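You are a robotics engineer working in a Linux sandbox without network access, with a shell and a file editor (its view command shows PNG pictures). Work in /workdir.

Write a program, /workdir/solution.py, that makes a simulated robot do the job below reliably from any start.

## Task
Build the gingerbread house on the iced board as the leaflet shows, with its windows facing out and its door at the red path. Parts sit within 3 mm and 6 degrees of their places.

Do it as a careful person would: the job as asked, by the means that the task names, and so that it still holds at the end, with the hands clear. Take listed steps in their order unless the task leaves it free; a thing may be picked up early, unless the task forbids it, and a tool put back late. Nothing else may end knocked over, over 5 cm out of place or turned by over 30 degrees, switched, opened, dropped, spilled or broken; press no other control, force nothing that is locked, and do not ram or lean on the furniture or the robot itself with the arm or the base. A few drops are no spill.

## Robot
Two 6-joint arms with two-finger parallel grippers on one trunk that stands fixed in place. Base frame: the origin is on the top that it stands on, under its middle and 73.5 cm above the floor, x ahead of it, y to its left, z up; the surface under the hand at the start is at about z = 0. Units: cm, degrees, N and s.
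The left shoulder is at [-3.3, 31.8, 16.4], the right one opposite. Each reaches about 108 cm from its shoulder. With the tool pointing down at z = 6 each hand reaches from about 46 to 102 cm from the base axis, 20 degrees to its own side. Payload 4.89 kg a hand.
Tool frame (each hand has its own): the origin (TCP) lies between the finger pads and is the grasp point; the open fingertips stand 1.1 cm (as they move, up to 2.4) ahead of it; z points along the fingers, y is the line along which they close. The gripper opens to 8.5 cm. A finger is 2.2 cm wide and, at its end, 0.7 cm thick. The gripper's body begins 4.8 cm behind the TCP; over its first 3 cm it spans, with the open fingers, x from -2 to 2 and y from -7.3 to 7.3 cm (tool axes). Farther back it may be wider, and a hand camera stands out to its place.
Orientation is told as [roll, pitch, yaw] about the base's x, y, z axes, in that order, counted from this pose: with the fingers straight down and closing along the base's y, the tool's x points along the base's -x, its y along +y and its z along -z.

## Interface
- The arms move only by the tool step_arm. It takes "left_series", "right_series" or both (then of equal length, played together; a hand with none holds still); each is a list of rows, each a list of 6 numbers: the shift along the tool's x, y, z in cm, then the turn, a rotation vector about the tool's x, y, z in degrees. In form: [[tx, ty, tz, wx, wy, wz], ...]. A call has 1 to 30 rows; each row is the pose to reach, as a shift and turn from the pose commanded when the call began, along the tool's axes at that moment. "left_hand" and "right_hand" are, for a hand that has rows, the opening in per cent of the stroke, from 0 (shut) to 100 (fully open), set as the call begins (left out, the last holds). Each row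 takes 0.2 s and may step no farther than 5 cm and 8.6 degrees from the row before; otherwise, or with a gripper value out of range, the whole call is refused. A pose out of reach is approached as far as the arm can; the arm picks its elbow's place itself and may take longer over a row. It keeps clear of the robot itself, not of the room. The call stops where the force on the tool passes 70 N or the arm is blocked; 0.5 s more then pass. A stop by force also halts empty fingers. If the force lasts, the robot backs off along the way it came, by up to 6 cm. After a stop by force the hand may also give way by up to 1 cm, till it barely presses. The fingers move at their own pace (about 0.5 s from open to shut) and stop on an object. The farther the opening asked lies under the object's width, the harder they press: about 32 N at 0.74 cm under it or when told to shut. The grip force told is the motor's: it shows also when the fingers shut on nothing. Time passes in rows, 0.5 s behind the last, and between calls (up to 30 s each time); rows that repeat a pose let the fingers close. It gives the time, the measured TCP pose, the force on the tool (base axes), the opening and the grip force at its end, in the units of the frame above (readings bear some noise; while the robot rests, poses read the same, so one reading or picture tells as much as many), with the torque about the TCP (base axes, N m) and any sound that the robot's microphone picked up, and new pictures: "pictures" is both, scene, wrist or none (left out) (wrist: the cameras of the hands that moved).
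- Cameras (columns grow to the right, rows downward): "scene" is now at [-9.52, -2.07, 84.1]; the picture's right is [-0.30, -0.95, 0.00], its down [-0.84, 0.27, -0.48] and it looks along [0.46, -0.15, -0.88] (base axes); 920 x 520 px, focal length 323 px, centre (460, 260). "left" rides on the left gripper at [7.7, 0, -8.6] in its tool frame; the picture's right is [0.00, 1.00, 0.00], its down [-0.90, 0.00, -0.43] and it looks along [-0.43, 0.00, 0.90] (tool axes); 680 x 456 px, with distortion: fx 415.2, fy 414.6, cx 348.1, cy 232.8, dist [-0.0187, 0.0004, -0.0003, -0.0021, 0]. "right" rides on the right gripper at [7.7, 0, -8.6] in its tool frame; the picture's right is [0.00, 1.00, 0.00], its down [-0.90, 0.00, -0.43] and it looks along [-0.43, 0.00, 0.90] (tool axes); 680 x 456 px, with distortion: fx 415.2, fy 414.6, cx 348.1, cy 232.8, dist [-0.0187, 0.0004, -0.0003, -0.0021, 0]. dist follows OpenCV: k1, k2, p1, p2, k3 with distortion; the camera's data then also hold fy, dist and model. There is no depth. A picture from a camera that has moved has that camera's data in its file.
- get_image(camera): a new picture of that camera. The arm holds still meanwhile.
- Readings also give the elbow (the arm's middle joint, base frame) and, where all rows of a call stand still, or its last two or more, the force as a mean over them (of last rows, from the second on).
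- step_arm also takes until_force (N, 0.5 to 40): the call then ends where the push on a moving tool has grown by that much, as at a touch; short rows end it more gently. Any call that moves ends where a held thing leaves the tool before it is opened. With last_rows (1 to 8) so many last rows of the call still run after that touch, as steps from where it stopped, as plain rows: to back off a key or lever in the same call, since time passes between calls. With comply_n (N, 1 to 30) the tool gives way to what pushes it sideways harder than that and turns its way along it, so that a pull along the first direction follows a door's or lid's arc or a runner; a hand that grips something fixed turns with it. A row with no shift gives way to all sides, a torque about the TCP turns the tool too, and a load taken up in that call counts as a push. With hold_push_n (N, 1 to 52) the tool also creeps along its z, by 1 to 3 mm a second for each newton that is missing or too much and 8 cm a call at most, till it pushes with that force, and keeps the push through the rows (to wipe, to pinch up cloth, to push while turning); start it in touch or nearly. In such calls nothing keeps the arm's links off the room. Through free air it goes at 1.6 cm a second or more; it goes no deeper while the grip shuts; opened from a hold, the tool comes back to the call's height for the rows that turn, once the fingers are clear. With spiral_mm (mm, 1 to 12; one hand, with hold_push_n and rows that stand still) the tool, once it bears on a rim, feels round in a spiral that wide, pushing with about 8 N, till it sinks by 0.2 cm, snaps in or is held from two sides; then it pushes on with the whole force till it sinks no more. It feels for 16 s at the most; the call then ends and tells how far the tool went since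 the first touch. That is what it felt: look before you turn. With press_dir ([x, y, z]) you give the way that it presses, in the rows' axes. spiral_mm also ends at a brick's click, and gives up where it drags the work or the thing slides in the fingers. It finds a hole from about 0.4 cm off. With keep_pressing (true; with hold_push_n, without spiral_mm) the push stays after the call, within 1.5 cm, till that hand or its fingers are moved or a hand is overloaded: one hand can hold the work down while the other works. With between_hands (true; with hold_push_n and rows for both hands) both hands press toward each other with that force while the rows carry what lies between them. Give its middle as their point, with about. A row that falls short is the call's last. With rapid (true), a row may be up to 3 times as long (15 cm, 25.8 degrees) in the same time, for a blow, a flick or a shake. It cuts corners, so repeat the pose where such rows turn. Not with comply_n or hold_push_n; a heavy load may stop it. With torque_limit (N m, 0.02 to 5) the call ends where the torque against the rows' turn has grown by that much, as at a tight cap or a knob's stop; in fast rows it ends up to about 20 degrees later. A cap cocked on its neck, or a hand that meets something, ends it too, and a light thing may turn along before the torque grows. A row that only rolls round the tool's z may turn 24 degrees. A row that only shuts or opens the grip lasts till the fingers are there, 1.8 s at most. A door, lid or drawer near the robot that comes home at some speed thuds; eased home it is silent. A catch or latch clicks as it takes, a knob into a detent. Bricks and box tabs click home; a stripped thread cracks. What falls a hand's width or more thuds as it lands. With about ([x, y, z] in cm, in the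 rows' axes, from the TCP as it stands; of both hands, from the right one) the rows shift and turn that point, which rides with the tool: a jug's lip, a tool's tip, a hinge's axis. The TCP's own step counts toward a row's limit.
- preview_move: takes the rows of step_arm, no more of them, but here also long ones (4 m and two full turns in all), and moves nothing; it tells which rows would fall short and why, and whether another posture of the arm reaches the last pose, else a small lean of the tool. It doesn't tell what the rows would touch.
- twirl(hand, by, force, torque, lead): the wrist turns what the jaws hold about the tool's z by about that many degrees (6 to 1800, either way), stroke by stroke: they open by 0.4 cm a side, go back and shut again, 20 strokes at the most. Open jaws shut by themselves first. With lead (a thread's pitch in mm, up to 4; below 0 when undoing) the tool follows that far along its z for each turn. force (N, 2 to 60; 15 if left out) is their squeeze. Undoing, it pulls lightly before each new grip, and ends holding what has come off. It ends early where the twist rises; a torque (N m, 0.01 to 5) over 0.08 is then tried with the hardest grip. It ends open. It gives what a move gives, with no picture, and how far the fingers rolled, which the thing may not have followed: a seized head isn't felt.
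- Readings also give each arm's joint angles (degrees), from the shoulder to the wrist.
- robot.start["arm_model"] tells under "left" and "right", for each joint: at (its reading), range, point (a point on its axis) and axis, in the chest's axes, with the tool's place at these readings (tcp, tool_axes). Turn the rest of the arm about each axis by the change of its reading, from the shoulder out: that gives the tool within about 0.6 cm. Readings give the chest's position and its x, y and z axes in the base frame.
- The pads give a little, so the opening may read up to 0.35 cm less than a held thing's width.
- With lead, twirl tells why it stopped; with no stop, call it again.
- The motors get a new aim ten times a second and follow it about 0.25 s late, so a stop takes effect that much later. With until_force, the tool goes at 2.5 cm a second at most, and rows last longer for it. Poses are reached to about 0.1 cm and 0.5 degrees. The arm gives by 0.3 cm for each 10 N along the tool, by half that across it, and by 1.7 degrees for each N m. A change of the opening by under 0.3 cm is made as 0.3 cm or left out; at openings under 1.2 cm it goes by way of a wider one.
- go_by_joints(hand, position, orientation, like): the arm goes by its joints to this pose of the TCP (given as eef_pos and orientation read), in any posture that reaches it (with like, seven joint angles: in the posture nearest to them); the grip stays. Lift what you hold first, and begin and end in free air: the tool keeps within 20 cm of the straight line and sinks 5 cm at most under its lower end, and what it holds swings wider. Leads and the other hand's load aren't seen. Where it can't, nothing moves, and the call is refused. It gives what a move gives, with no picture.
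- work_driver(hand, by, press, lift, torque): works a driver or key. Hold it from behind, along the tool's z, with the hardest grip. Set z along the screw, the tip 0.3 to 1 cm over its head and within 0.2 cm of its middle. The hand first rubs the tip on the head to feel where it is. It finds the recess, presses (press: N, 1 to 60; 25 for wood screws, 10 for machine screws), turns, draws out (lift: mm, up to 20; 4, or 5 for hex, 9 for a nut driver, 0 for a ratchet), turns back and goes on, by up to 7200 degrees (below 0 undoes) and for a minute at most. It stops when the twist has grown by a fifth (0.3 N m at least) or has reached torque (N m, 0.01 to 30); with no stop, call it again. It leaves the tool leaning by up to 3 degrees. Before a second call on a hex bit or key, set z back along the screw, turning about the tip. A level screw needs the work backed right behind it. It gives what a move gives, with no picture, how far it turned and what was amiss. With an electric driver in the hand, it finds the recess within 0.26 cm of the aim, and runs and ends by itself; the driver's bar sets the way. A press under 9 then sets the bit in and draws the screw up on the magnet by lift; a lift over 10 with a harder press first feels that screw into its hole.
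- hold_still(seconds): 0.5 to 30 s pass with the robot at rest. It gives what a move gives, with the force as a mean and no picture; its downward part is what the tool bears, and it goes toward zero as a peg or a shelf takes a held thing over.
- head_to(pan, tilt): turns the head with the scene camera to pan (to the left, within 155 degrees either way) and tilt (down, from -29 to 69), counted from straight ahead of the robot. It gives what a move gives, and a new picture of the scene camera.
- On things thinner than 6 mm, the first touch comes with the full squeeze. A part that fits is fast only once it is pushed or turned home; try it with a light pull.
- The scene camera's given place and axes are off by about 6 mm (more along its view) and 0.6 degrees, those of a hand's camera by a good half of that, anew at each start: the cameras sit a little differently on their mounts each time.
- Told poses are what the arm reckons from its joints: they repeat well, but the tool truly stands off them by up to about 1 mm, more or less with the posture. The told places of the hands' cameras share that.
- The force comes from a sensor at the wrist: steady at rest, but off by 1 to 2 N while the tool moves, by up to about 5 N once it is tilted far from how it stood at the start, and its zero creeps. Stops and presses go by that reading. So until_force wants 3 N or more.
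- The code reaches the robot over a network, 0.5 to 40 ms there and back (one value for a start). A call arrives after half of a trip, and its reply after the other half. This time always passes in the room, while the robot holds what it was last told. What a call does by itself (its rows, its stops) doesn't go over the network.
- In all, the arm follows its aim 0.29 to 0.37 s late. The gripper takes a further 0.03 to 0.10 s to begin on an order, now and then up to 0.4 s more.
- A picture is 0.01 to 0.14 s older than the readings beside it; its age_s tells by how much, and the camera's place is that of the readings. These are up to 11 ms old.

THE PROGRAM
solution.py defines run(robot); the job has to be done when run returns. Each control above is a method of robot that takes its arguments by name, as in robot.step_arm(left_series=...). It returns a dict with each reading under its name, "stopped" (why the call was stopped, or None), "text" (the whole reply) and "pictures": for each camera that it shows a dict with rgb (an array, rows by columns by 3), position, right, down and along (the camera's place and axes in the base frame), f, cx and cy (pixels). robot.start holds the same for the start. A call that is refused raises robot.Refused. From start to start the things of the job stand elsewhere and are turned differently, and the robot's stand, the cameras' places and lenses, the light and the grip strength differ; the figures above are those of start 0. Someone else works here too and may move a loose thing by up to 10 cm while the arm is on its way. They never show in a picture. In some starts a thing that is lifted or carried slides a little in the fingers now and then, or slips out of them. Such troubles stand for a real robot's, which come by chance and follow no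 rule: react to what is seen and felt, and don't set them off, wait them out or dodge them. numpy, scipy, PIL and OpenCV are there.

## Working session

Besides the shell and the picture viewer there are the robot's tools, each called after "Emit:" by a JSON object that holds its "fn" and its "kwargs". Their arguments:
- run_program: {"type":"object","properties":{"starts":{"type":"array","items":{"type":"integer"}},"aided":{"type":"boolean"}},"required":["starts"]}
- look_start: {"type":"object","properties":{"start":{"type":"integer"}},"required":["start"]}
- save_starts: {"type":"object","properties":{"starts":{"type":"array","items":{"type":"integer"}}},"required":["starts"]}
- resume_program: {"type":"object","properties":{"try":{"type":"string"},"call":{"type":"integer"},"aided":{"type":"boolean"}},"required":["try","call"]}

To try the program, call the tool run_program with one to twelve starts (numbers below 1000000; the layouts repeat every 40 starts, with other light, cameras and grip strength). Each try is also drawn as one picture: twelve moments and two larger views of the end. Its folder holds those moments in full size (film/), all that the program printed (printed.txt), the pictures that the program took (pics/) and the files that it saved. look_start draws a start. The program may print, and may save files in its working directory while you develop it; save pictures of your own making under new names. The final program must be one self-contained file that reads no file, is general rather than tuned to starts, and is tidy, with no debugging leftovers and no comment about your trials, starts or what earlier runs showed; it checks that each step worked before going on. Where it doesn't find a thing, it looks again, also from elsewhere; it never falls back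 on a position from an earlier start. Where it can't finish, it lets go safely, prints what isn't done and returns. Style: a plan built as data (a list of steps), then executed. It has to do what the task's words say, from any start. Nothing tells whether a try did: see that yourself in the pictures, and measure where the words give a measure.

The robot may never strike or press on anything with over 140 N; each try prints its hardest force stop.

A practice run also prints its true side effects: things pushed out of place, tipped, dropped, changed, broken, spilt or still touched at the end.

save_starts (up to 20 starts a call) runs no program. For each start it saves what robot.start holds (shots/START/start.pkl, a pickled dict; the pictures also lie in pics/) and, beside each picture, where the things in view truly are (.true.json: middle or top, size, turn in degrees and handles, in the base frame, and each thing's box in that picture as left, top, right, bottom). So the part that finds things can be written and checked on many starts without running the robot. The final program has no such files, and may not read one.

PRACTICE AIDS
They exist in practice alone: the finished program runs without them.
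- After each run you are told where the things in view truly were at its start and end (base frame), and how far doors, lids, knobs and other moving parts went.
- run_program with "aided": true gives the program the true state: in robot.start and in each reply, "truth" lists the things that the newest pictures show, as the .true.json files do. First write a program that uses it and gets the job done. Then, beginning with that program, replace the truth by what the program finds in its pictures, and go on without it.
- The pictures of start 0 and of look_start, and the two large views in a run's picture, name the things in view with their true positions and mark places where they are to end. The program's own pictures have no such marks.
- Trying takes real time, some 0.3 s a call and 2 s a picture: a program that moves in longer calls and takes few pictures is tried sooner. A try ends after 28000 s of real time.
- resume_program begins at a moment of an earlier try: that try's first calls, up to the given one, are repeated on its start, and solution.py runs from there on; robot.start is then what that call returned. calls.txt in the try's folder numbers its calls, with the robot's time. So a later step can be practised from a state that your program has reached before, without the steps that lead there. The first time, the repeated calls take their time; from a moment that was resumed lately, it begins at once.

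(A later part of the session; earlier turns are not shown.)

```bash
cd /workdir && cat src/f_site.py src/g_scout.py
```

```text
# ------------------------------------------------------------------ the site

@dataclass(eq=False)
class Thing:
    """A thing on the site, or a place for one."""
    shape: Shape
    place: np.ndarray               # its pose, counted from its holder's if it has one
    holder: object = None           # a rack, the board or an arm
    kind: Kind = None
    depth: float = 0.0              # how far it sticks in its holder
    askew: bool = False             # it may lie or lean in any way
    pictures: list = field(default_factory=list)        # that show it where it is
    lost: bool = False              # it has fallen somewhere near its pose
    step: Step = None               # the step that it has fulfilled
    grasp: Grasp = None             # by which it is held
    home: object = None             # the place that it was taken from

    @property
    def pose(self):
        return self.place if self.holder is None else self.holder.pose @ self.place

    @property
    def middle(self):
        return apply(self.pose, corners(self.shape)).mean(0)

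    @property
    def way_out(self):
        return self.pose[:3, 2] if self.depth else Z

    def around(self, reach):
        return Region(pose(self.middle), (-reach, -reach), (reach, reach))

    def at(self, place, holder=None, depth=0.0):
        """A place for this thing."""
        return Thing(self.shape, place, holder, self.kind, depth)

    def go(self, spot):
        self.place, self.holder, self.depth = spot.place, spot.holder, spot.depth
        self.askew, self.pictures, self.lost = spot.askew, [], False

    def put(self, place):
        self.place = place if self.holder is None else inverse(self.holder.pose) @ place

    def offset(self, place):
        """How far its middle lies from where this pose would have it, and by what angle it is turned."""
        angle = apart(self.pose, place)[1]
        if self.shape is LOLLIPOP:
            angle = np.degrees(np.arccos(min(self.pose[:3, 2] @ place[:3, 2], 1)))
        return np.array([np.linalg.norm(apply(place @ inverse(self.pose), self.middle) - self.middle), angle])


def levelled(place):
    """The lollipop looks alike all round its stick: the same pose, with its x axis level."""
    level = unit(np.cross(Z, place[:3, 2]))
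    return pose(place[:3, 3], np.c_[level, np.cross(place[:3, 2], level), place[:3, 2]])


class Site:
    """What is known of the things on the table."""

    def __init__(self):
        self.things, self.bench = [], None

    def all(self, shape):
        return [thing for thing in self.things if thing.shape is shape]

    def on(self, holder):
        return [thing for thing in self.things if thing.holder is holder]

    def whole(self, thing):
        return loaded(thing.shape, [(part.shape, part.place) for part in self.on(thing)])

    def scene(self, but=None):
        return [(thing.shape.solids, thing.pose) for thing in self.things
                if not thing.lost and (but is None or but not in (thing, thing.holder))]

    def blocks(self, but=None):
        """The room that the other things take, with a reserve round those whose place is less sure."""
        blocks = []
        for thing in self.things:
            if thing is not but:
                loose = thing.holder is None and thing.kind is not None
                reserve, measure = (0.6, 2.0) if thing.shape is LEAFLET else (2 if thing.lost else 0.2 * loose, 1.0)
                blocks += [(low - reserve, high + reserve, thing.pose @ frame, measure)
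                           for low, high, frame in thing.shape.blocks]
        return blocks

    def keep_out(self):
        if self.bench is None:
            return [(np.array(low), np.array(high), np.eye(4), 1.0) for low, high in UNSEEN_ROOM]
        boxes = KEEP_OUT if self.all(LEAFLET) else KEEP_OUT + [UNSEEN_LEAFLET]
        return [(np.array(low), np.array(high), self.bench, 1.0) for low, high in boxes]

    def area(self):
        return Region(self.bench, *KIT_AREA)

    def rests(self, shape):
        """The poses, at the origin, in which a thing may stand or lie on the table."""
        if shape is LEAFLET:
            return [turn(Z, heading(self.bench) + yaw) for yaw in (0, -15, 15)]
        rest = next((step.kind.rest for step in PLAN if step.kind.shape is shape), np.eye(4))
        return [turn(Z, yaw) @ rest for yaw in np.arange(0, shape.period, 20)]

    def missing(self):
        """The shapes still to be found, the large ones first."""
        wanted = [PLATE_RACK, BOARD, LEAFLET, TREE_RACK]
        wanted += [step.kind.shape for step in PLAN if step.kind.rest is not None]
        for thing in self.things:
            if thing.shape in wanted:
                wanted.remove(thing.shape)
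        return wanted

    def spot(self, picture, shape, region):
        """The likeliest thing of this shape that is not yet known, and how well the picture bears it out."""
        whole = loaded(shape, [(kind.shape, slot) for kind, slot in SLOTS.get(shape, [])])
        place, mark = identify(picture, whole, self.rests(shape), region, self.scene())
        kind = next((step.kind for step in PLAN if step.kind.shape is shape), None)
        return Thing(shape, place, kind=kind, pictures=[picture]), mark

    def add(self, thing):
        self.things += [thing] + [Thing(kind.shape, slot, thing, kind, SLOT_DEPTH)
                                  for kind, slot in SLOTS.get(thing.shape, [])]

    def seats(self, step):
        return [Thing(step.kind.shape, seat, self.all(BOARD)[0], step.kind, step.depth) for seat in step.seats]

    def undone(self):
        return [step for step in PLAN if all(thing.step is not step for thing in self.things)]

    def slots(self, part):
        """The free places in the racks for this part."""
        return [part.at(slot, rack, SLOT_DEPTH) for rack in self.things for kind, slot in SLOTS.get(rack.shape, [])
                if kind is part.kind
                and all(apart(slot, other.place)[0] > 1 for other in self.on(rack) if other is not part)]

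    def measure(self, pictures, thing, doubt, slacks, start=None, pivot=None):
        """The thing's pose as the pictures show it near where it should be, and the share of its borders found."""
        start, best = thing.pose if start is None else start, (None, -1)
        for slack in slacks:
            place, fit = fit_pose(self.whole(thing), pictures, start, doubt, slack, self.scene(thing), pivot)
            best = (place, fit.share) if fit.share > best[1] + 0.05 else best
            if best[1] > 0.65:
                break
        return best

    def refind(self, picture, thing):
        """Follows a thing that stands or lies on the table to where the picture shows it; tells whether it does."""
        rest = np.eye(4) if thing.kind is None else thing.kind.rest
        level = shift(*thing.pose[:2, 3]) @ turn(Z, heading(thing.pose @ inverse(rest))) @ rest
        tilt = 5 if thing.shape is LOLLIPOP else 0.2
        place, share = self.measure([picture], thing, (0.4, 0.4, 0.06, tilt, tilt, 3), (0.25, 0.6, 1.4), level)
        if share < 0.45:
            place, mark = identify(picture, self.whole(thing), self.rests(thing.shape), thing.around(13), self.scene(thing))
            if mark < 0.38:
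                return False
        thing.place = levelled(place) if thing.shape is LOLLIPOP else place
        return True

    def seek(self, pictures, part):
        """The likeliest pose of a part that may lie in any way, and from 0 to 1 how well the pictures bear it out."""
        scene = self.scene(part)
        spots = self.slots(part) + [self.seats(step)[0] for step in PLAN if step.kind is part.kind]
        hints = [part.pose] + [spot.pose for spot in spots if part.offset(spot.pose)[0] < 9]
        found = [vouch(pictures, part.shape, place, scene) for place in hints]
        if max(mark for _, mark in found) < 0.6:
            solid = [(low, high, thing.pose @ frame) for thing in self.things for low, high, frame in thing.shape.blocks
                     if thing is not part and not thing.lost]
            views = [Surprise(picture, scene, self.area()) for picture in pictures]
            found += [vouch(pictures, part.shape, place, scene)
                      for place in guesses(views, part.shape, Clearance(part.middle, solid))]
        return max(found, key=lambda pair: pair[1])


# -------------------------------------------------------- getting about, looking

class Scout:
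    """Moves the arms about the site, one at a time, and finds what is on it."""

    def __init__(self, robot):
        self.link, self.site = Link(robot), Site()
        self.arms = [Arm(self.link, side) for side in ("left", "right")]

    @property
    def board(self):
        return self.site.all(BOARD)[0]

    def other(self, arm):
        return self.arms[arm is self.arms[0]]

    def load(self, arm):
        return next(iter(self.site.on(arm)), None)

    def space(self, arm, but=None, parked=True):
        """The arm's room, with the other arm parked or where it is."""
        other = self.other(arm)
        body = other.body(PARKED[other.side] if parked else other.joints) + [0, 0, 0, 1]
        body[:7, 3] += 0.3                  # the robot itself keeps well off its bases
        return Space(arm.linkage, self.site.keep_out() + self.site.blocks(but), np.vstack([MAST, body]))

    def drive(self, arm, joints, width=None, look=False):
        """Moves the arm by a free way; the fingers go to the given opening where they have room for it."""
        part = self.load(arm)
        load = None if part is None else load_balls(part.shape, part.place)
        space, change = self.space(arm, part, parked=False), width is not None and abs(width - arm.width) > 0.3
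        if change and space.gap(arm.joints, width)[0] > 1:
            arm.grip(width)
            change = False
        way = space.route(arm.joints, joints, arm.width, load)
        if way is None:
            raise Setback(f"found no free way for the {arm.side} arm")
        if not arm.follow(arm.sweep(way), look=look and not change):
            raise Setback(f"the {arm.side} arm was stopped on its way")
        if change:
            arm.grip(width, look)

    def park(self, arm):
        if np.abs(arm.joints - PARKED[arm.side]).max() > 3 and self.load(arm) is None:
            self.drive(arm, np.array(PARKED[arm.side], float))

    def make_room(self, arm):
        """Parks the other arm; if this one is in its way, this one goes first."""
        try:
            self.park(self.other(arm))
        except Setback:
            self.park(arm)
            self.park(self.other(arm))

    def travel(self, arm, tool, width=None):
        """Brings the tool there, with the other arm out of the way, and takes a picture."""
        self.make_room(arm)
        self.drive(arm, arm.linkage.joints(tool)[0], width, look=True)
        return arm.picture()

    def effort(self, arm, joints):
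        """About how long it takes to get there, in tens of seconds."""
        other = self.other(arm)
        return (span(joints - arm.joints) + span(other.joints - PARKED[other.side])) / 200

    def views(self, arm, spots, distance, tilts=(0, -20, 20), space=None):
        """(effort, tool) for the free poses from which the arm's camera has one of the spots in its middle."""
        aim = pose(-apply(arm.mount, distance * Z))
        tools = np.array([pose(spot) @ turn(Z, yaw) @ pose(axes=DOWN) @ turn(Y, tilt) @ aim
                          for spot, yaw, tilt in product(spots, range(0, 360, 30), tilts)])
        joints = arm.linkage.joints(tools)
        free = (space or self.space(arm)).gap(joints, STROKE) > 2
        return list(zip(self.effort(arm, joints[free]), tools[free]))

    def sees(self, arm, tool, points, but=None):
        """Which of the points the camera would show, past the things and the robot."""
        camera, other = tool @ arm.mount, self.other(arm)
        ahead = apply(inverse(camera), points)
        seen = (np.abs(ahead[:, 0]) < 0.7 * ahead[:, 2]) & (np.abs(ahead[:, 1] / ahead[:, 2] + 0.15) < 0.3)
        if seen.any():
            sight = np.linspace(points[seen], np.broadcast_to(camera[:3, 3], points[seen].shape), 12, axis=1)[:, 1:-3]
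            sight = np.concatenate([sight, np.zeros((*sight.shape[:2], 1))], 2)
            limbs = [limb[0] for limb in arm.linkage.balls(arm.linkage.joints(tool))[1:3]]
            robot = np.vstack([MAST, other.body(PARKED[other.side]), *limbs])
            seen[seen] = (ball_gap(sight, robot) > 1) & (block_gap(sight, self.site.blocks(but)) > 0)
        return seen

    def look_at(self, thing, distance, tilts=(0, -20, 20)):
        """A picture of the thing from the handiest place that shows it, else None."""
        return next(iter(self.look_round(thing, apply(thing.pose, thing.shape.spot), distance, tilts, 1)), None)

    def look_round(self, thing, spot, distance, tilts, count):
        """Pictures of a spot, from directions that differ as much as the room allows."""
        options, chosen = [], []
        for farther in (1, 1.3, 1.7):
            options += [(effort + 4 * farther, arm, tool) for arm in self.arms if self.load(arm) is None
                        for effort, tool in self.views(arm, [spot], farther * distance, tilts)
                        if self.sees(arm, tool, spot[None] + 2 * Z, thing)[0]]
            if len(options) >= 4 * count - 3:
                break
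        sides = [unit((tool @ arm.mount)[:3, 3] - spot) for _, arm, tool in options]
        for _ in range(min(count, len(options))):
            chosen.append(max(set(range(len(options))) - set(chosen), key=lambda index: min(
                [8 * np.linalg.norm(sides[index] - sides[old]) for old in chosen], default=0) - options[index][0]))
        return [self.travel(*options[index][1:], STROKE)
                for index in sorted(chosen, key=lambda index: options[index][1] is not options[chosen[0]][1])]

    def confirm(self, thing, distance, tilts=(0, -20, 20)):
        """Takes a better look at what may be a thing; gives it with its new mark."""
        picture = self.look_at(thing, distance, tilts)
        return (thing, 0.0) if picture is None else self.site.spot(picture, thing.shape, thing.around(14))

    def relocate(self, thing):
        """Looks from farther off for a thing that is not where it was."""
        picture = self.look_at(thing, 34)
        if picture is None or not self.site.refind(picture, thing):
            thing.lost = thing.kind is not None
            raise Setback("something is not where it was")

    def retrieve(self, part):
        """Finds a part that has fallen or gone: by looking round its last place, then round anything unexplained."""
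        for spot in chain([part.middle], self.leads(part)):
            part.put(pose(spot - part.middle) @ part.pose)
            pictures = self.look_round(part, np.r_[spot[:2], np.clip(spot[2] - 2, 1, 8)], 30, (5, -15, -30), 4)
            place, mark = self.site.seek(pictures, part) if pictures else (None, 0)
            if mark > 0.3:
                return self.note(part, place, pictures)
        raise Setback(f"did not find the {part.kind.name}")

    def leads(self, part):
        """Spots of the kit's area where pictures show the part's colours and nothing known explains them."""
        tried = []
        for picture in self.scout(self.site.area(), 6):
            spots = picture.on_level(Surprise(picture, self.site.scene(), self.site.area()).patches(part.shape), 1.5)
            spots = spots[::len(spots) // 500 + 1]
            for old in tried:
                spots = spots[np.linalg.norm(spots - old, axis=1) > 7]
            crowd = (np.linalg.norm(spots[:, None] - spots, axis=2) < 3).sum(1)
            if crowd.max(initial=0) > 20:
                tried.append(spots[crowd.argmax()])
                yield tried[-1]

    def note(self, part, place, pictures):
        """Takes down where a part is seen: in its seat, in a rack, lying as it came, or askew."""
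        part.go(Thing(part.shape, place, askew=True))
        part.pictures = pictures
        spots = [(spot, step) for step in self.site.undone() if step.kind is part.kind for spot in self.site.seats(step)]
        for spot, step in spots + [(spot, None) for spot in self.site.slots(part)]:
            if (part.offset(spot.pose) < TOLERANCE).all():
                part.go(spot)
                part.step = step
                return
            if (part.offset(spot.pose) < (spot.depth + 0.8, 16)).all():
                part.depth = spot.depth
        if part.shape is LOLLIPOP and not part.depth:
            part.place = levelled(place)

    def scout(self, region, count=9):
        """Pictures of the region, each of what has been seen least so far."""
        cells = region.grid(4, 1.0)
        worth = np.ones(len(cells))
        for _ in range(count):
            options = [(effort, arm, tool) for arm in self.arms
                       for effort, tool in self.views(arm, region.grid(12), 42)]
            options = options[::len(options) // 150 + 1]
            if not options:
                return
            seen = [self.sees(arm, tool, cells) for _, arm, tool in options]
            best = np.argmax([worth[shown].sum() / (2 + option[0]) for shown, option in zip(seen, options)])
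            worth[seen[best]] *= 0.1
            yield self.travel(*options[best][1:], STROKE)

    def find_bench(self):
        """Clears the head's view and finds the plate rack, from which the bench is laid out."""
        for arm in self.arms:
            arm.follow(arm.line(shift(z=max(0, 42 - arm.tool[2, 3])) @ arm.tool))
        for arm in self.arms:
            self.park(arm)
        ahead = Region(np.eye(4), (10, -70), (62, 45))
        overviews = (Picture(self.link.call("head_to", pan=pan, tilt=tilt)["pictures"]["scene"])
                     for pan, tilt in ((-25, 58), (10, 50), (-55, 50)))
        for picture in chain(overviews, self.scout(ahead)):
            rack, mark = self.site.spot(picture, PLATE_RACK, ahead)
            if mark > 0.3:
                self.site.bench = rack.pose
                rack, mark = self.confirm(rack, 40, (0, -20))
            self.site.bench = None
            if mark > 0.38:
                self.site.bench = pose(rack.pose[:3, 3] * [1, 1, 0]) @ turn(Z, heading(rack.pose))
                return self.site.add(rack)
        raise Setback("found no rack with the walls and gables")

    def take_stock(self):
        """Looks over the kit's area till everything is found."""
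        pictures = self.scout(self.site.area())
        while self.site.missing():
            picture = next(pictures, None)
            if picture is None:
                raise Setback("did not find all of the kit")
            for shape in self.site.missing():
                thing, mark = self.site.spot(picture, shape, self.site.area())
                if 0.2 < mark < 0.45 and BOARD not in self.site.missing():
                    thing, mark = self.confirm(thing, *((48, (-20, -35)) if shape is LEAFLET else (26,)))
                    mark += 0.07
                if mark >= 0.45:
                    self.site.add(thing)

    def calibrate(self, arm):
        """Finds how the camera truly sits on the hand, from varied views of the board or the plate rack."""
        for model in (self.board, self.site.all(PLATE_RACK)[0]):
            spots = apply(model.pose, np.c_[rectangle(4.5, 3.5), np.full(4, 2)])
            options = [tool for _, tool in sorted(self.views(arm, spots, 24), key=lambda view: view[0])]
            if len(options) >= 12:
                break
        else:
            return
        tools = options[:1]
        while len(tools) < 6:
            tools.append(max(options, key=lambda tool: min(np.dot(apart(tool, old), [4, 1]) for old in tools)))
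        tools.sort(key=lambda tool: arm.linkage.joints(tool)[0, 5] * np.sign(-arm.joints[5]))
        pictures = [self.travel(arm, tool, STROKE) for tool in tools]
        flat = pose(model.pose[:3, 3] * [1, 1, 0]) @ turn(Z, heading(model.pose))
        fit = fit_views(self.site.whole(model), pictures,
                        lambda row: [(flat @ from_row(row[:6]), each.tool @ arm.mount @ from_row(row[6:]))
                                     for each in pictures],
                        (1, 1, 0.06, 0.1, 0.1, 3, 0.4, 0.4, 0.4, 0.5, 0.5, 0.5), 1.2, self.site.scene(model))
        if fit.share < 0.5:
            self.relocate(model)
            raise Setback("the views of the board disagree")
        model.place, arm.mount = flat @ from_row(fit.values[:6]), arm.mount @ from_row(fit.values[6:])
        arm.calibrated = True
        for thing in self.site.on(None):
            for picture in thing.pictures:
                if picture.arm is arm and thing is not model:
                    picture.camera = picture.tool @ arm.mount
                    self.site.refind(picture, thing)

    def prepare(self):
        """Makes sure that the bench and the kit are known and that the cameras are calibrated."""
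        if self.site.bench is None:
            self.find_bench()
        self.take_stock()
        for arm in sorted(self.arms, key=lambda arm: self.effort(arm, arm.joints)):
            if not arm.calibrated:
                self.calibrate(arm)
        for part in self.site.things:
            if part.lost:
                self.retrieve(part)
```

```bash
cd /workdir && cat src/h_builder.py; cat dev/tail.py; cat dev/mk.sh dev/tr.sh
```

```text
# ------------------------------------------------------------------ planning

BACK_OFF = 7.5                      # from a grasp to where the hand looks at it
HOVER = 3.0                         # from a seat's mouth to where the part waits over it


@dataclass
class Move:
    """One way to carry a part to a new place."""
    cost: float
    part: Thing
    arm: Arm
    grasp: Grasp
    goal: Thing


class Planner(Scout):
    """Chooses the arm, the grasp and the place for each move."""

    def __init__(self, robot):
        super().__init__(robot)
        self.failures = Counter()       # of each (arm, grasp)

    def options(self, part, spot, grasps):
        """The cost of each (arm, grasp) that can take the part from this spot or leave it there."""
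        found = {}
        for arm in self.arms:
            space = self.space(arm, part)
            for grip, group in groupby(grasps, lambda grasp: grasp.grip) if arm.calibrated or not spot.depth else ():
                group = list(group)
                tools = spot.pose @ np.array([grasp.place for grasp in group])
                gaps, home = np.full(len(tools), 9.0), arm.linkage.joints(tools)
                stations = [(tools @ shift(z=-back), grip.opening) for back in np.linspace(0, BACK_OFF, 4)]
                stations += [(pose(out * spot.way_out) @ tools, grip.width) for out in np.linspace(0, spot.depth + HOVER, 4)]
                for poses, width in stations:
                    good = gaps > 0
                    if good.any():
                        joints = arm.linkage.joints(poses)
                        gaps[good] = np.minimum(gaps[good], space.gap(joints[good], width))
                        gaps[~(np.abs(joints - home).max(1) < 40)] = -1
                costs = np.interp(gaps, (0, 0.3, 1), (5, 2, 0)) + np.maximum(0, 45 - home[:, 2]) / 15
                found.update({(arm, grasp): cost + grasp.cost / 2 + self.failures[arm, grasp]
                              for grasp, cost, gap in zip(group, costs, gaps) if gap > 0})
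        return found

    def carry(self, part, takes, goal, leaves):
        """The cheapest way for one hand to bring the part to the goal, as a list of one move; empty if there is none."""
        moves = []
        for arm, grasp in takes.keys() & leaves.keys():
            first, last = arm.linkage.joints([part.pose @ grasp.place, goal.pose @ grasp.place])
            effort = self.effort(arm, first) + np.abs(last - first).max() / 200
            moves.append(Move(takes[arm, grasp] + leaves[arm, grasp] + effort, part, arm, grasp, goal))
        return sorted(moves, key=lambda move: move.cost)[:1]

    def relay(self, part, takes, goal, leaves):
        """Two moves by which one hand lifts the part and the other takes it over; empty if there are none."""
        def hand(grasp):
            stations = np.array([grasp.place @ shift(z=-back) for back in (0, 2.5, 5)])
            return carried(stations, hand_balls(grasp.grip.opening)).reshape(1, -1, 4)

        pairs = sorted(((takes[first] + leaves[second], first, second) for first, second in product(takes, leaves)
                        if first[0] is not second[0]), key=lambda pair: pair[0])
        gaps = [ball_gap(hand(first[1]), hand(second[1]))[0] for _, first, second in pairs[:1500]]
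        pairs = sorted(((cost + 2 * max(0, 2.5 - gap), first, second) for (cost, first, second), gap in zip(pairs, gaps)
                        if gap > 1), key=lambda pair: pair[0])
        for cost, first, second in pairs[:40:2]:
            place = self.meeting(part, first, second)
            if place is not None:
                return [Move(cost, part, *first, part.at(place)), Move(0, part, *second, goal)]
        return []

    def meeting(self, part, *hands):
        """A low pose of the part, over a clear spot, in which both of these (arm, grasp) can hold it; else None."""
        lean = Rotation.align_vectors([-Z], [sum(grasp.place[:3, 2] for _, grasp in hands) + 1e-3])[0].as_matrix()
        frame = pose(axes=lean) @ pose(-corners(part.shape).mean(0))
        spots = np.array(list(product(range(14, 50, 8), range(-36, 24, 8), (8, 13, 19, 26))))
        places = np.array([pose(spot) @ turn(Z, yaw) @ frame for spot, yaw in product(spots, range(0, 360, 30))])
        gaps = block_gap(carried(places, load_balls(part.shape, np.eye(4))), self.space(hands[0][0], part).blocks) - 1
        for (arm, grasp), back in product(hands, (0, BACK_OFF)):
            places, gaps = places[gaps > 1], gaps[gaps > 1]
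            joints = arm.linkage.joints(places @ grasp.place @ shift(z=-back))
            gaps = np.minimum(gaps, self.space(arm, part).gap(joints, grasp.grip.opening))
        places, gaps = places[gaps > 1], gaps[gaps > 1]
        for index in np.argsort(places[:, 2, 3] - 2 * np.minimum(gaps, 3)):
            first, second = (arm.body(arm.linkage.joints(places[index] @ grasp.place))[None] for arm, grasp in hands)
            links = first.shape[1] - len(hand_balls(0))
            if min(ball_gap(first[:, :links], second), ball_gap(second[:, :links], first))[0] > 3.5:
                return places[index]
        return None

    def stops(self, part):
        """Where the part could be set down on its way: in a rack, or on a clear spot of the table near the board."""
        if part.kind.rest is None:
            return self.site.slots(part)
        spots = Region(self.site.bench, (-8, -36), (52, 10)).grid(3)
        points = np.c_[spots, np.zeros(len(spots))][:, None]
        reach = np.linalg.norm(corners(part.shape), axis=1).max()
        blocks = [(low - 9 * Z, high + 9 * Z, frame, 1) for low, high, frame, _ in self.space(self.arms[0], part).blocks]
        robot = np.vstack([self.space(arm).rest for arm in self.arms])
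        spots = spots[(block_gap(points + [0, 0, 8, 0], blocks) > reach + 1.5) & (ball_gap(points, robot) > reach + 6)
                      & (spots[:, 0] > 12)]
        order = np.argsort(np.linalg.norm(spots - (part.middle + self.board.middle) / 2, axis=1))
        return [part.at(pose(spot) @ turn(Z, yaw) @ part.kind.rest) for spot in spots[order][:45:3] for yaw in range(0, 360, 45)]

    def choose(self, step):
        """The moves that bring a part into this step's seat, or else to a stop from which that can be done."""
        kind = step.kind
        parts = [part for part in self.site.all(kind.shape) if part.step is None]
        parts = [part for part in parts if part.askew] or parts
        takes = [(part, self.options(part, part, kind.grasps + kind.rescues)) for part in parts]
        ends = {part: [(seat, self.options(part, seat, kind.grasps)) for seat in self.site.seats(step)] for part in parts}
        for way in (self.carry, self.relay):
            plans = [way(part, first, *end) for part, first in takes for end in ends[part]]
            if any(plans):
                return min(filter(None, plans), key=lambda moves: moves[0].cost)
            for part, first in takes:
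                onward = set().union(*(leaves for _, leaves in ends[part]))
                for stop in self.stops(part) if first else ():
                    last = self.options(part, stop, kind.grasps + kind.rescues * (not stop.depth))
                    moves = way(part, first, stop, last) if onward & last.keys() else []
                    if moves:
                        return moves
        raise Setback(f"found no way to reach the {kind.name}")

    def lookouts(self, arm, part, goal):
        """Poses from which the free hand's camera shows how the held part sits in the fingers, the best first."""
        watcher, tool = self.other(arm), goal @ inverse(part.place)
        stations = arm.linkage.joints([arm.tool, tool, tool @ shift(z=-BACK_OFF)])
        space = self.space(watcher)
        space.rest = np.vstack([MAST, *map(arm.body, stations)])
        others, pinch, options = self.site.scene(part) + arm.cover(), arm.tool @ shift(z=PINCH), []
        known = np.eye(3) + 0.1 * insight(arm.view_from(arm.tool), part.shape, part.pose, pinch, self.site.scene(part))
        for distance in (22, 30, 40):
            for effort, view in self.views(watcher, [part.middle - Z], distance, (-15, -30, -45), space):
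                gain = insight(watcher.view_from(view), part.shape, part.pose, pinch, others)
                doubt = np.linalg.eigvalsh(known + gain)[0] ** -0.5
                options += [(doubt + 0.02 * effort, view)] * int(gain.trace() > 2)
        return [view for _, view in sorted(options, key=lambda option: option[0])]


# ------------------------------------------------------------------ building

NUDGES = [(0, 0), (0, 0), (0.12, 0), (-0.12, 0), (0, 0.12), (0, -0.12), (0.25, 0), (-0.25, 0), (0, 0.25), (0, -0.25)]
TOUCH = 3.5                         # the force that counts as a touch


class Builder(Planner):
    """Takes parts and sets them in."""

    def sight(self, picture, part):
        """Brings the part's pose up to date; tells whether the picture shows it."""
        if isinstance(part.holder, Arm):
            picture.cover = picture.cover + part.holder.cover()
            self.gauge(part.holder, part, [picture])
        elif part.askew:
            part.pictures = part.pictures[-4:] + [picture]
            place, _ = self.site.measure(part.pictures, part, (0.2, 0.2, 0.2, 2, 2, 2), (0.3, 0.8))
            part.put(place)
            part.lost = self.site.measure([picture], part, (0.1, 0.1, 0.1, 1, 1, 1), (0.25,))[1] < 0.25
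            return not part.lost
        elif part.holder is not None:
            if not self.site.refind(picture, part.holder):
                self.relocate(part.holder)
                return False
            place, share = self.site.measure([picture], part, (0.15, 0.05, 0.02, 0.4, 0.1, 0.4), (0.25,))
            if share > 0.42:
                part.put(place)
        elif not self.site.refind(picture, part):
            self.relocate(part)
            return False
        return True

    def close_in(self, arm, part, grasp):
        """Brings the open fingers round the part, looking again at each stage; False if it has moved."""
        picture = self.travel(arm, part.pose @ grasp.place @ shift(z=-BACK_OFF), grasp.grip.opening)
        for back, leeway, pace in ((3.6, 1.5, 1.0), (0, 0.3, 0.3), (0, 0.4, 0.2)):
            before, last = part.pose, pace < 0.3
            if not self.sight(picture, part) or (part.offset(before) > (leeway, 12)).any():
                return False
            if not arm.follow(arm.line(part.pose @ grasp.place @ shift(z=-back), pace), look=not last, until_force=4):
                arm.back_off(5)
                part.lost = part.askew
                raise Setback(f"the hand touched something on its way to the {part.kind.name}")
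            picture = None if last else arm.picture()
        return True

    def take(self, arm, part, grasp):
        """Grips the part and lifts it, or takes it over from the other hand; False if it has moved."""
        grip, giver = grasp.grip, part.holder
        if not self.close_in(arm, part, grasp):
            return False
        for squeeze in grip.squeezes:
            arm.grip(max(grip.width + 0.4, 1.3))
            arm.grip(grip.width - squeeze)
            if arm.reading("finger_force") >= grip.hold:
                break
        else:
            self.let_go(arm, grip)
            part.lost = not isinstance(giver, Arm)
            raise Setback(f"the fingers found no hold on the {part.kind.name}")
        off = to_row(inverse(arm.tool) @ part.pose @ grasp.place) * grip.play
        lift = (part.depth + HOVER) * part.way_out
        home, before = copy(part), part.grasp
        part.go(part.at(from_row(off) @ inverse(grasp.place), arm))
        part.grasp = grasp
        if isinstance(giver, Arm):
            self.let_go(giver, before.grip)
        else:
            part.home = home
            arm.follow(arm.line(pose(lift) @ arm.tool, 0.6))
        self.check_hold(arm, part)
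        return True

    def check_hold(self, arm, part):
        if not arm.holds(part.grasp.grip):
            raise Setback(f"the {part.kind.name} slipped out of the fingers")

    def gauge(self, arm, part, pictures, least=0.0):
        """Follows any slide of the held part in the fingers that the pictures show to be larger than the least."""
        grip, pinch = part.grasp.grip, arm.tool @ shift(z=PINCH)
        doubt = np.maximum(grip.play * [0.3, 0, 0.4, 3, 5, 3], 0.06)
        row, share = fit_held(part.shape, pictures, part.pose, pinch, doubt, 0.045 / grip.width, self.site.scene(part))
        change = pinch @ from_row(row * grip.play) @ inverse(pinch)
        points = apply(part.pose, corners(part.shape))
        if share > 0.45 and np.linalg.norm(apply(change, points) - points, axis=1).max() > least:
            part.put(change @ part.pose)

    def post_watcher(self, arm, part, goal):
        """Brings the free hand to where it sees the held part; gives that arm, or None if it cannot."""
        watcher = self.other(arm)
        for view in self.lookouts(arm, part, goal)[:9:2]:
            try:
                self.drive(watcher, watcher.linkage.joints(view)[0], STROKE, look=True)
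                return watcher
            except Setback as setback:
                print(f"To watch the {part.kind.name}: {setback}.")
        return None

    def pictures(self, arm, watcher, holder):
        """What the working hand's camera shows, and the watching one's, whose place is set right by the holder."""
        if watcher is None:
            return [arm.picture()]
        picture = watcher.picture()
        picture.cover = picture.cover + arm.cover()
        seen, share = self.site.measure([picture], holder, (0.15, 0.15, 0.12, 0.15, 0.15, 0.3), (0.3,))
        if share > 0.42:
            picture.camera = holder.pose @ inverse(seen) @ picture.camera
        return [picture, arm.picture()]

    def let_go(self, arm, grip):
        """Opens the fingers by stages, so that the part is not jolted, and draws the hand back."""
        for width in (grip.width - 0.2, grip.width + 0.15) if grip is CANDY else ():
            arm.grip(width)
        arm.grip(min(grip.width + 1.4, STROKE))
        arm.back_off(BACK_OFF)

    def lower(self, arm, part, goal, way, heights):
        """Lowers the part through these heights over the goal, up to a touch; gives the height that is left."""
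        if not arm.follow([pose(height * way) @ goal @ inverse(part.place) for height in heights], until_force=TOUCH):
            self.check_hold(arm, part)
            arm.follow([pose(0.12 * way) @ arm.tool] * 2)
        return (part.pose[:3, 3] - goal[:3, 3]) @ way

    def lay_down(self, arm, part, spot):
        self.travel(arm, shift(z=HOVER) @ spot.pose @ inverse(part.place))
        self.check_hold(arm, part)
        self.lower(arm, part, spot.pose, Z, creep(0.0))
        part.go(spot)
        part.lost = spot.askew
        self.let_go(arm, part.grasp.grip)

    def hover(self, arm, part, seat):
        """Brings the part over its seat, and makes sure where that is."""
        for _ in range(3):
            before = seat.pose
            picture = self.travel(arm, before @ shift(z=seat.depth + HOVER) @ inverse(part.place))
            self.check_hold(arm, part)
            if self.site.refind(picture, seat.holder) and apart(before, seat.pose)[0] < 0.6:
                return
        raise Setback(f"the {part.kind.name}'s seat is out of sight")

    def set_in(self, arm, part, seat):
        """Sets the held part into its seat on the board or in a rack, feeling for the way in; gives pictures of it."""
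        self.hover(arm, part, seat)
        goal, grip, top = seat.pose, part.grasp.grip, seat.depth + HOVER
        watcher, height, heights = self.post_watcher(arm, part, goal), top, creep(seat.depth)
        for attempt, nudge in enumerate(NUDGES):
            if watcher or attempt >= 2 or grip is not FACES:        # its own camera sees a plate only edge-on
                self.gauge(arm, part, self.pictures(arm, watcher, seat.holder), 0.2 * (not attempt or not watcher))
            self.check_hold(arm, part)
            aim = goal @ shift(*nudge)
            arm.follow(arm.line(aim @ shift(z=height) @ inverse(part.place), 0.3))
            left = self.lower(arm, part, aim, seat.way_out, heights[heights < height])
            self.check_hold(arm, part)
            if left < 0.2 or attempt >= 2 and left < seat.depth - 0.4:
                break
            height = top if left > seat.depth - 0.2 and (attempt == 0 or grip is CANDY) else min(left + 0.45, top)
            arm.follow(arm.line(aim @ shift(z=height) @ inverse(part.place), 0.3))
        else:
            arm.follow(arm.line(goal @ shift(z=top) @ inverse(part.place), 0.3))
            raise Setback(f"the {part.kind.name} does not go in")
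        part.go(seat)
        self.let_go(arm, grip)
        return self.pictures(arm, watcher, seat.holder)

    def deliver(self, arm, part, goal):
        """Leaves the held part at the goal, and sees whether it sits there."""
        if goal.holder is None:
            return self.lay_down(arm, part, goal)
        pictures = self.set_in(arm, part, goal)
        foot = pose(apply(part.pose, corners(part.shape)[:, 2].min() * Z))
        place, share = self.site.measure(pictures, part, (0.12, 0.12, 0.3, 4, 4, 2), (0.4, 1.0), pivot=foot)
        if share > 0.55 and len(pictures) > 1 and (part.offset(place) < TOLERANCE).all():
            self.note(part, place, pictures)
        else:
            self.mislay(part)

    def mislay(self, part):
        part.go(part.at(part.pose))
        part.lost = True

    def clear_hands(self):
        """Puts back what the hands hold; what has slipped out counts as lost."""
        for arm in self.arms:
            part = self.load(arm)
            if part is None:
                continue
            if not arm.holds(part.grasp.grip):
                self.mislay(part)
                arm.follow(arm.line(shift(z=8) @ arm.tool, 1.0))
                continue
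            stops = self.stops(part) if part.kind.rest is not None or part.grasp in part.kind.grasps else []
            stops = [stop for stop in stops if (arm, part.grasp) in self.options(part, stop, [part.grasp])]
            self.deliver(arm, part, min(stops[:24], key=lambda stop: part.offset(stop.pose)[1], default=part.home))

    def perform(self, moves):
        for move in moves:
            self.failures[move.arm, move.grasp] += 1
            taken = self.take(move.arm, move.part, move.grasp)
            if taken and move is moves[-1]:
                self.deliver(move.arm, move.part, move.goal)
            elif taken:
                self.travel(move.arm, move.goal.pose @ inverse(move.part.place))
            self.failures[move.arm, move.grasp] -= 1
            if not taken:
                return

    def do(self, step):
        """Works at one step of the plan till it is seen to be done."""
        for _ in range(10):
            try:
                self.clear_hands()
                self.prepare()
                if step in self.site.undone():
                    self.perform(self.choose(step))
            except Setback as setback:
                print(f"{step.name}: {setback}.")
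            if step not in self.site.undone():
                return
        raise Setback(f"gave up on the {step.name}")

    def withdraw(self):
        """Empties the hands and moves them clear."""
        for action in [self.clear_hands] + [partial(self.make_room, arm) for arm in self.arms]:
            try:
                action()
            except Setback as setback:
                print(f"While withdrawing: {setback}.")


def creep(depth):
    """Heights by which to lower a part into a seat that deep: slowly at the seat's mouth and near its floor."""
    heights = [depth + HOVER]
    while heights[-1] > 0:
        slow = abs(heights[-1] - depth) < 0.45 or heights[-1] < 1.1
        heights.append(max(heights[-1] - (0.07 if slow else 0.2), 0))
    return np.array(heights)


def run(robot):
    builder = Builder(robot)
    try:
        for step in PLAN:
            builder.do(step)
    except Setback as setback:
        print(f"Stopped: {setback}. Not done: {', '.join(step.name for step in builder.site.undone())}.")
    builder.withdraw()


# ---- dev logging
import pickle, time, traceback, io
np.set_printoptions(precision=2, suppress=True, linewidth=200)
LOG, TXT, CALLS, B = [], [], [0], []
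NAME = {WALL: 'gingerbread wall', BOARD: 'iced stone board', DOOR_GABLE: 'door gable', WINDOW_GABLE: 'window gable', ROOF: 'gingerbread roof',
        WAFER: 'pink ridge wafer', CHIMNEY: 'red chimney', TREE: 'biscuit tree', LOLLIPOP: 'orange lollipop', LEAFLET: 'gingerbread leaflet',
        PLATE_RACK: 'plate rack', TREE_RACK: 'tree rack'}
STACK = []
def note(*a, loud=False):
    s = f"[{CALLS[0]} {B[0].link.state['clock']:.0f}s] " + ' '.join(str(x) for x in a); TXT.append('  ' * len(STACK) + s)
    if loud: print(s)
def brief(x):
    if isinstance(x, np.ndarray) and x.shape == (4, 4): return f"<{x[0,3]:.2f},{x[1,3]:.2f},{x[2,3]:.2f} h{heading(x):.1f} t{np.degrees(np.arccos(np.clip(abs(x[2,2]),0,1))):.1f}>"
    if isinstance(x, Thing): return NAME[x.shape].split()[-1] + ('' if x in B[0].site.things else brief(x.pose))
    if isinstance(x, Grasp): return f"grasp{x.grip.width}{brief(x.place)}"
    if isinstance(x, Grip): return ''
    if isinstance(x, Shape): return NAME.get(x, 'whole')
    if isinstance(x, Arm): return x.side
    if isinstance(x, (Kind, Step)): return x.name
    if isinstance(x, Move): return f"Move({x.cost:.2f} {x.arm.side} {brief(x.part)} {brief(x.part.pose)} {brief(x.grasp)} to {brief(x.goal)})"
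    if isinstance(x, Fit): return f"Fit({x.values} share {x.share:.2f} n{x.count})"
    if isinstance(x, (Picture, Region)): return ''
    if isinstance(x, (tuple, list)): return '(' + ' '.join(brief(y) for y in x) + ')' if len(x) < 7 else '..'
    if isinstance(x, np.ndarray) and x.size > 8: return '..'
    if isinstance(x, float): return f'{x:.2f}'
    return str(x)
def trace(owner, name, head=True, nargs=9):
    g = globals(); f = g[name] if owner is None else getattr(owner, name)
    def w(*a, **k):
        args = ' '.join(brief(x) for x in a[0 if owner is None else 1:][:nargs]); t = time.process_time()
        if head: note(name, args)
        STACK.append(name)
        try: r = f(*a, **k)
        except Setback as e:
            STACK.pop()
            if not getattr(e, 'told', 0): e.told = 1; note('SETBACK in', name, e)
            raise
        STACK.pop()
        if r is not None or not head: note(name, '' if head else args, '->', brief(r), f'cpu{time.process_time()-t:.1f}' if time.process_time() - t > 1 else '')
        return r
    g.__setitem__(name, w) if owner is None else setattr(owner, name, w)
for n in ('find_bench', 'calibrate', 'relocate', 'retrieve'): trace(Scout, n)
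for n in [k for k in vars(Builder) if callable(getattr(Builder, k)) and k not in ('lower', 'pictures', 'check_hold', 'close_in', 'perform')]: trace(Builder, n)
trace(Builder, 'lower', False); trace(Planner, 'choose', False); trace(Site, 'seek', False, 0)
trace(None, 'identify', False, 2); trace(None, 'fit_held', False, 0); trace(None, 'fit_views', False, 1); trace(Site, 'measure', False, 2)
_fv = fit_views; _raw = _fv.__closure__[[c for c in _fv.__code__.co_freevars].index('f')].cell_contents
def fit_views(*a, **k): return (_raw if STACK and STACK[-1] in ('identify', 'fit_held', 'seek', 'measure') else _fv)(*a, **k)
_call = Link.call
def call(self, control, **k):
    r = _call(self, control, **k); CALLS[0] += 1; b = B[0]
    side = 'left' if 'left_series' in k else 'right' if 'right_series' in k else None
    if side and (r['stopped'] or 'out of reach' in r['text'] or 'until_force' in k or side + '_hand' in k and len(k[side + '_series']) <= 2):
        note('  .', side, 'w', r[side + '_grip_width'], 'f', r[side + '_finger_force'], 'F', r[side + '_contact_force'], 'z', r[side + '_eef_pos'][2], (r['stopped'] or '')[:70], 'OUT OF REACH' if 'out of reach' in r['text'] else '')
    for line in r['text'].split('\n'):
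        if 'sound' in line.lower() or 'heard' in line.lower(): note('  SOUND', line[:100])
    st = {n: v for n, v in r.items() if n != 'pictures'}
    LOG.append(dict(call=CALLS[0], stack=list(STACK), side=side, args={n: v for n, v in k.items() if 'series' not in n}, state=st,
                    pics={c: {n: (v if n != 'rgb' else cv2.imencode('.png', np.asarray(v))[1]) for n, v in p.items()} for c, p in r['pictures'].items()},
                    mounts={a.side: a.mount for a in b.arms}, tints={a.side: a.table[1] for a in b.arms}, bench=b.site.bench,
                    things=[(NAME[t.shape], t.pose, t.holder.side if isinstance(t.holder, Arm) else NAME[t.holder.shape] if t.holder else None) for t in b.site.things], lost=[i for i, t in enumerate(b.site.things) if t.lost]))
    if r.get('truth') and side:
        T = r['truth']['things'] if isinstance(r['truth'], dict) else r['truth']
        for part in b.site.on([a for a in b.arms if a.side == side][0]):
            c = corners(part.shape); mid = apply(part.pose, (c.min(0) + c.max(0)) / 2)
            near = [t for t in T if t['name'] == NAME[part.shape]]
            if near:
                t = min(near, key=lambda t: np.linalg.norm(t['centre'] - mid))
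                note('  TRUE held off (tool)', (t['centre'] - mid) @ part.holder.tool[:3, :3], 'yaw', t['yaw'], 'tilt', t['tilt'], 'vs', brief(part.pose))
    return r
Link.call = call
def truths():
    T = B[0].link.state.get('truth') or []
    return T['things'] if isinstance(T, dict) else T
def mid_of(part, place=None):
    c = corners(part.shape); return apply(part.pose if place is None else place, (c.min(0) + c.max(0)) / 2)
_note = Scout.note
def noted(self, part, place, pictures):
    _note(self, part, place, pictures); near = [t for t in truths() if t['name'] == NAME[part.shape]]
    t = min(near, key=lambda t: np.linalg.norm(t['centre'] - mid_of(part, place))) if near else None
    note('NOTED', brief(part), brief(place), part.step.name if part.step else f'askew {part.askew} depth {part.depth}', t and (t['centre'] - mid_of(part, place), t['yaw'], t['tilt']))
Scout.note = noted
def verdict(b):
    if 'truth' not in b.link.state or not b.site.all(BOARD): return
    seen = {}
    for p in range(2):
        b.link.call('head_to', pan=-25 - 10 * p, tilt=58)
        for t in truths(): seen[t['name'], tuple(t['centre'])] = t
    for e in LOG[::-1]:
        T = e['state'].get('truth') or []
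        for t in T['things'] if isinstance(T, dict) else T:
            if t['name'] not in [k[0] for k in seen] or t['name'].split()[-1] in ('wall', 'tree') and sum(k[0] == t['name'] for k in seen) < 2 and all(np.linalg.norm(np.subtract(k[1], t['centre'])) > 3 for k in seen if k[0] == t['name']): seen[t['name'], tuple(t['centre'])] = t
    tb = [t for t in seen.values() if 'board' in t['name']][0]; P = shift(*tb['centre'][:2]) @ turn(Z, heading(b.board.pose)); bad = []
    for st in PLAN:
        seat = P @ st.seats[0]; m = mid_of(Thing(st.kind.shape, seat)); c = [t for t in seen.values() if t['name'] == NAME[st.kind.shape]]
        t = min(c, key=lambda t: np.linalg.norm(t['centre'] - m)); d = np.linalg.norm(t['centre'] - m); dt = abs(t['tilt'] - 40 * (st.kind is ROOFS))
        dy = abs((t['yaw'] - heading(seat) + st.kind.shape.period / 2) % st.kind.shape.period - st.kind.shape.period / 2) * (st.kind is not LOLLIPOPS)
        if d > .3 or dt > 6 or dy > 6: bad.append(f'{st.name} off {d:.2f} tilt {dt} yaw {dy:.0f}')
    print('VERDICT', bad or 'OK'); note('VERDICT', str(bad or 'OK'))
_init = Scout.__init__
def init(self, robot): B[:] = [self]; _init(self, robot)
Scout.__init__ = init
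_run = run
def run(robot):
    try: _run(robot); verdict(B[0])
    except Exception as e: print(traceback.format_exc()[-700:] if not isinstance(e, Setback) else '')
    finally:
        print('calls', CALLS[0], 'clock', B[0].link.state['clock'], 'cpu', round(time.process_time()))
        open('trace.txt', 'w').write('\n'.join(TXT)); pickle.dump(LOG, open('log.pkl', 'wb'))
#!/bin/sh
cd /workdir; cat src/*.py "$@" > solution.py && python -c "import solution" && wc -l solution.py
#!/bin/sh
# trace without the routine lines
grep -v -E "sight  -> True|\] gauge|\] hover|clear_hands|\] take  -> True|measure \( *\) (plate rack|rack|board)|\] sight  [a-z]|identify .*None|\] let_go|f 0\.[012] F|set_in  ->|\] set_in|\] deliver|\] take (left|right)|post_watcher (left|right)|post_watcher  -> (left|right)" runs/$1/trace.txt | sed -e 's/^ *//' -e 's/fit_views whole -> //' -e 's/gingerbread //g' -e 's/measure ( *) //' -e 's/TRUE held off (tool)/TRUE/' -e 's/stopped in row.*force on.*/touch/' -e 's/iced stone //' -e 's/  */ /g' | cut -c1-${2:-150}
```

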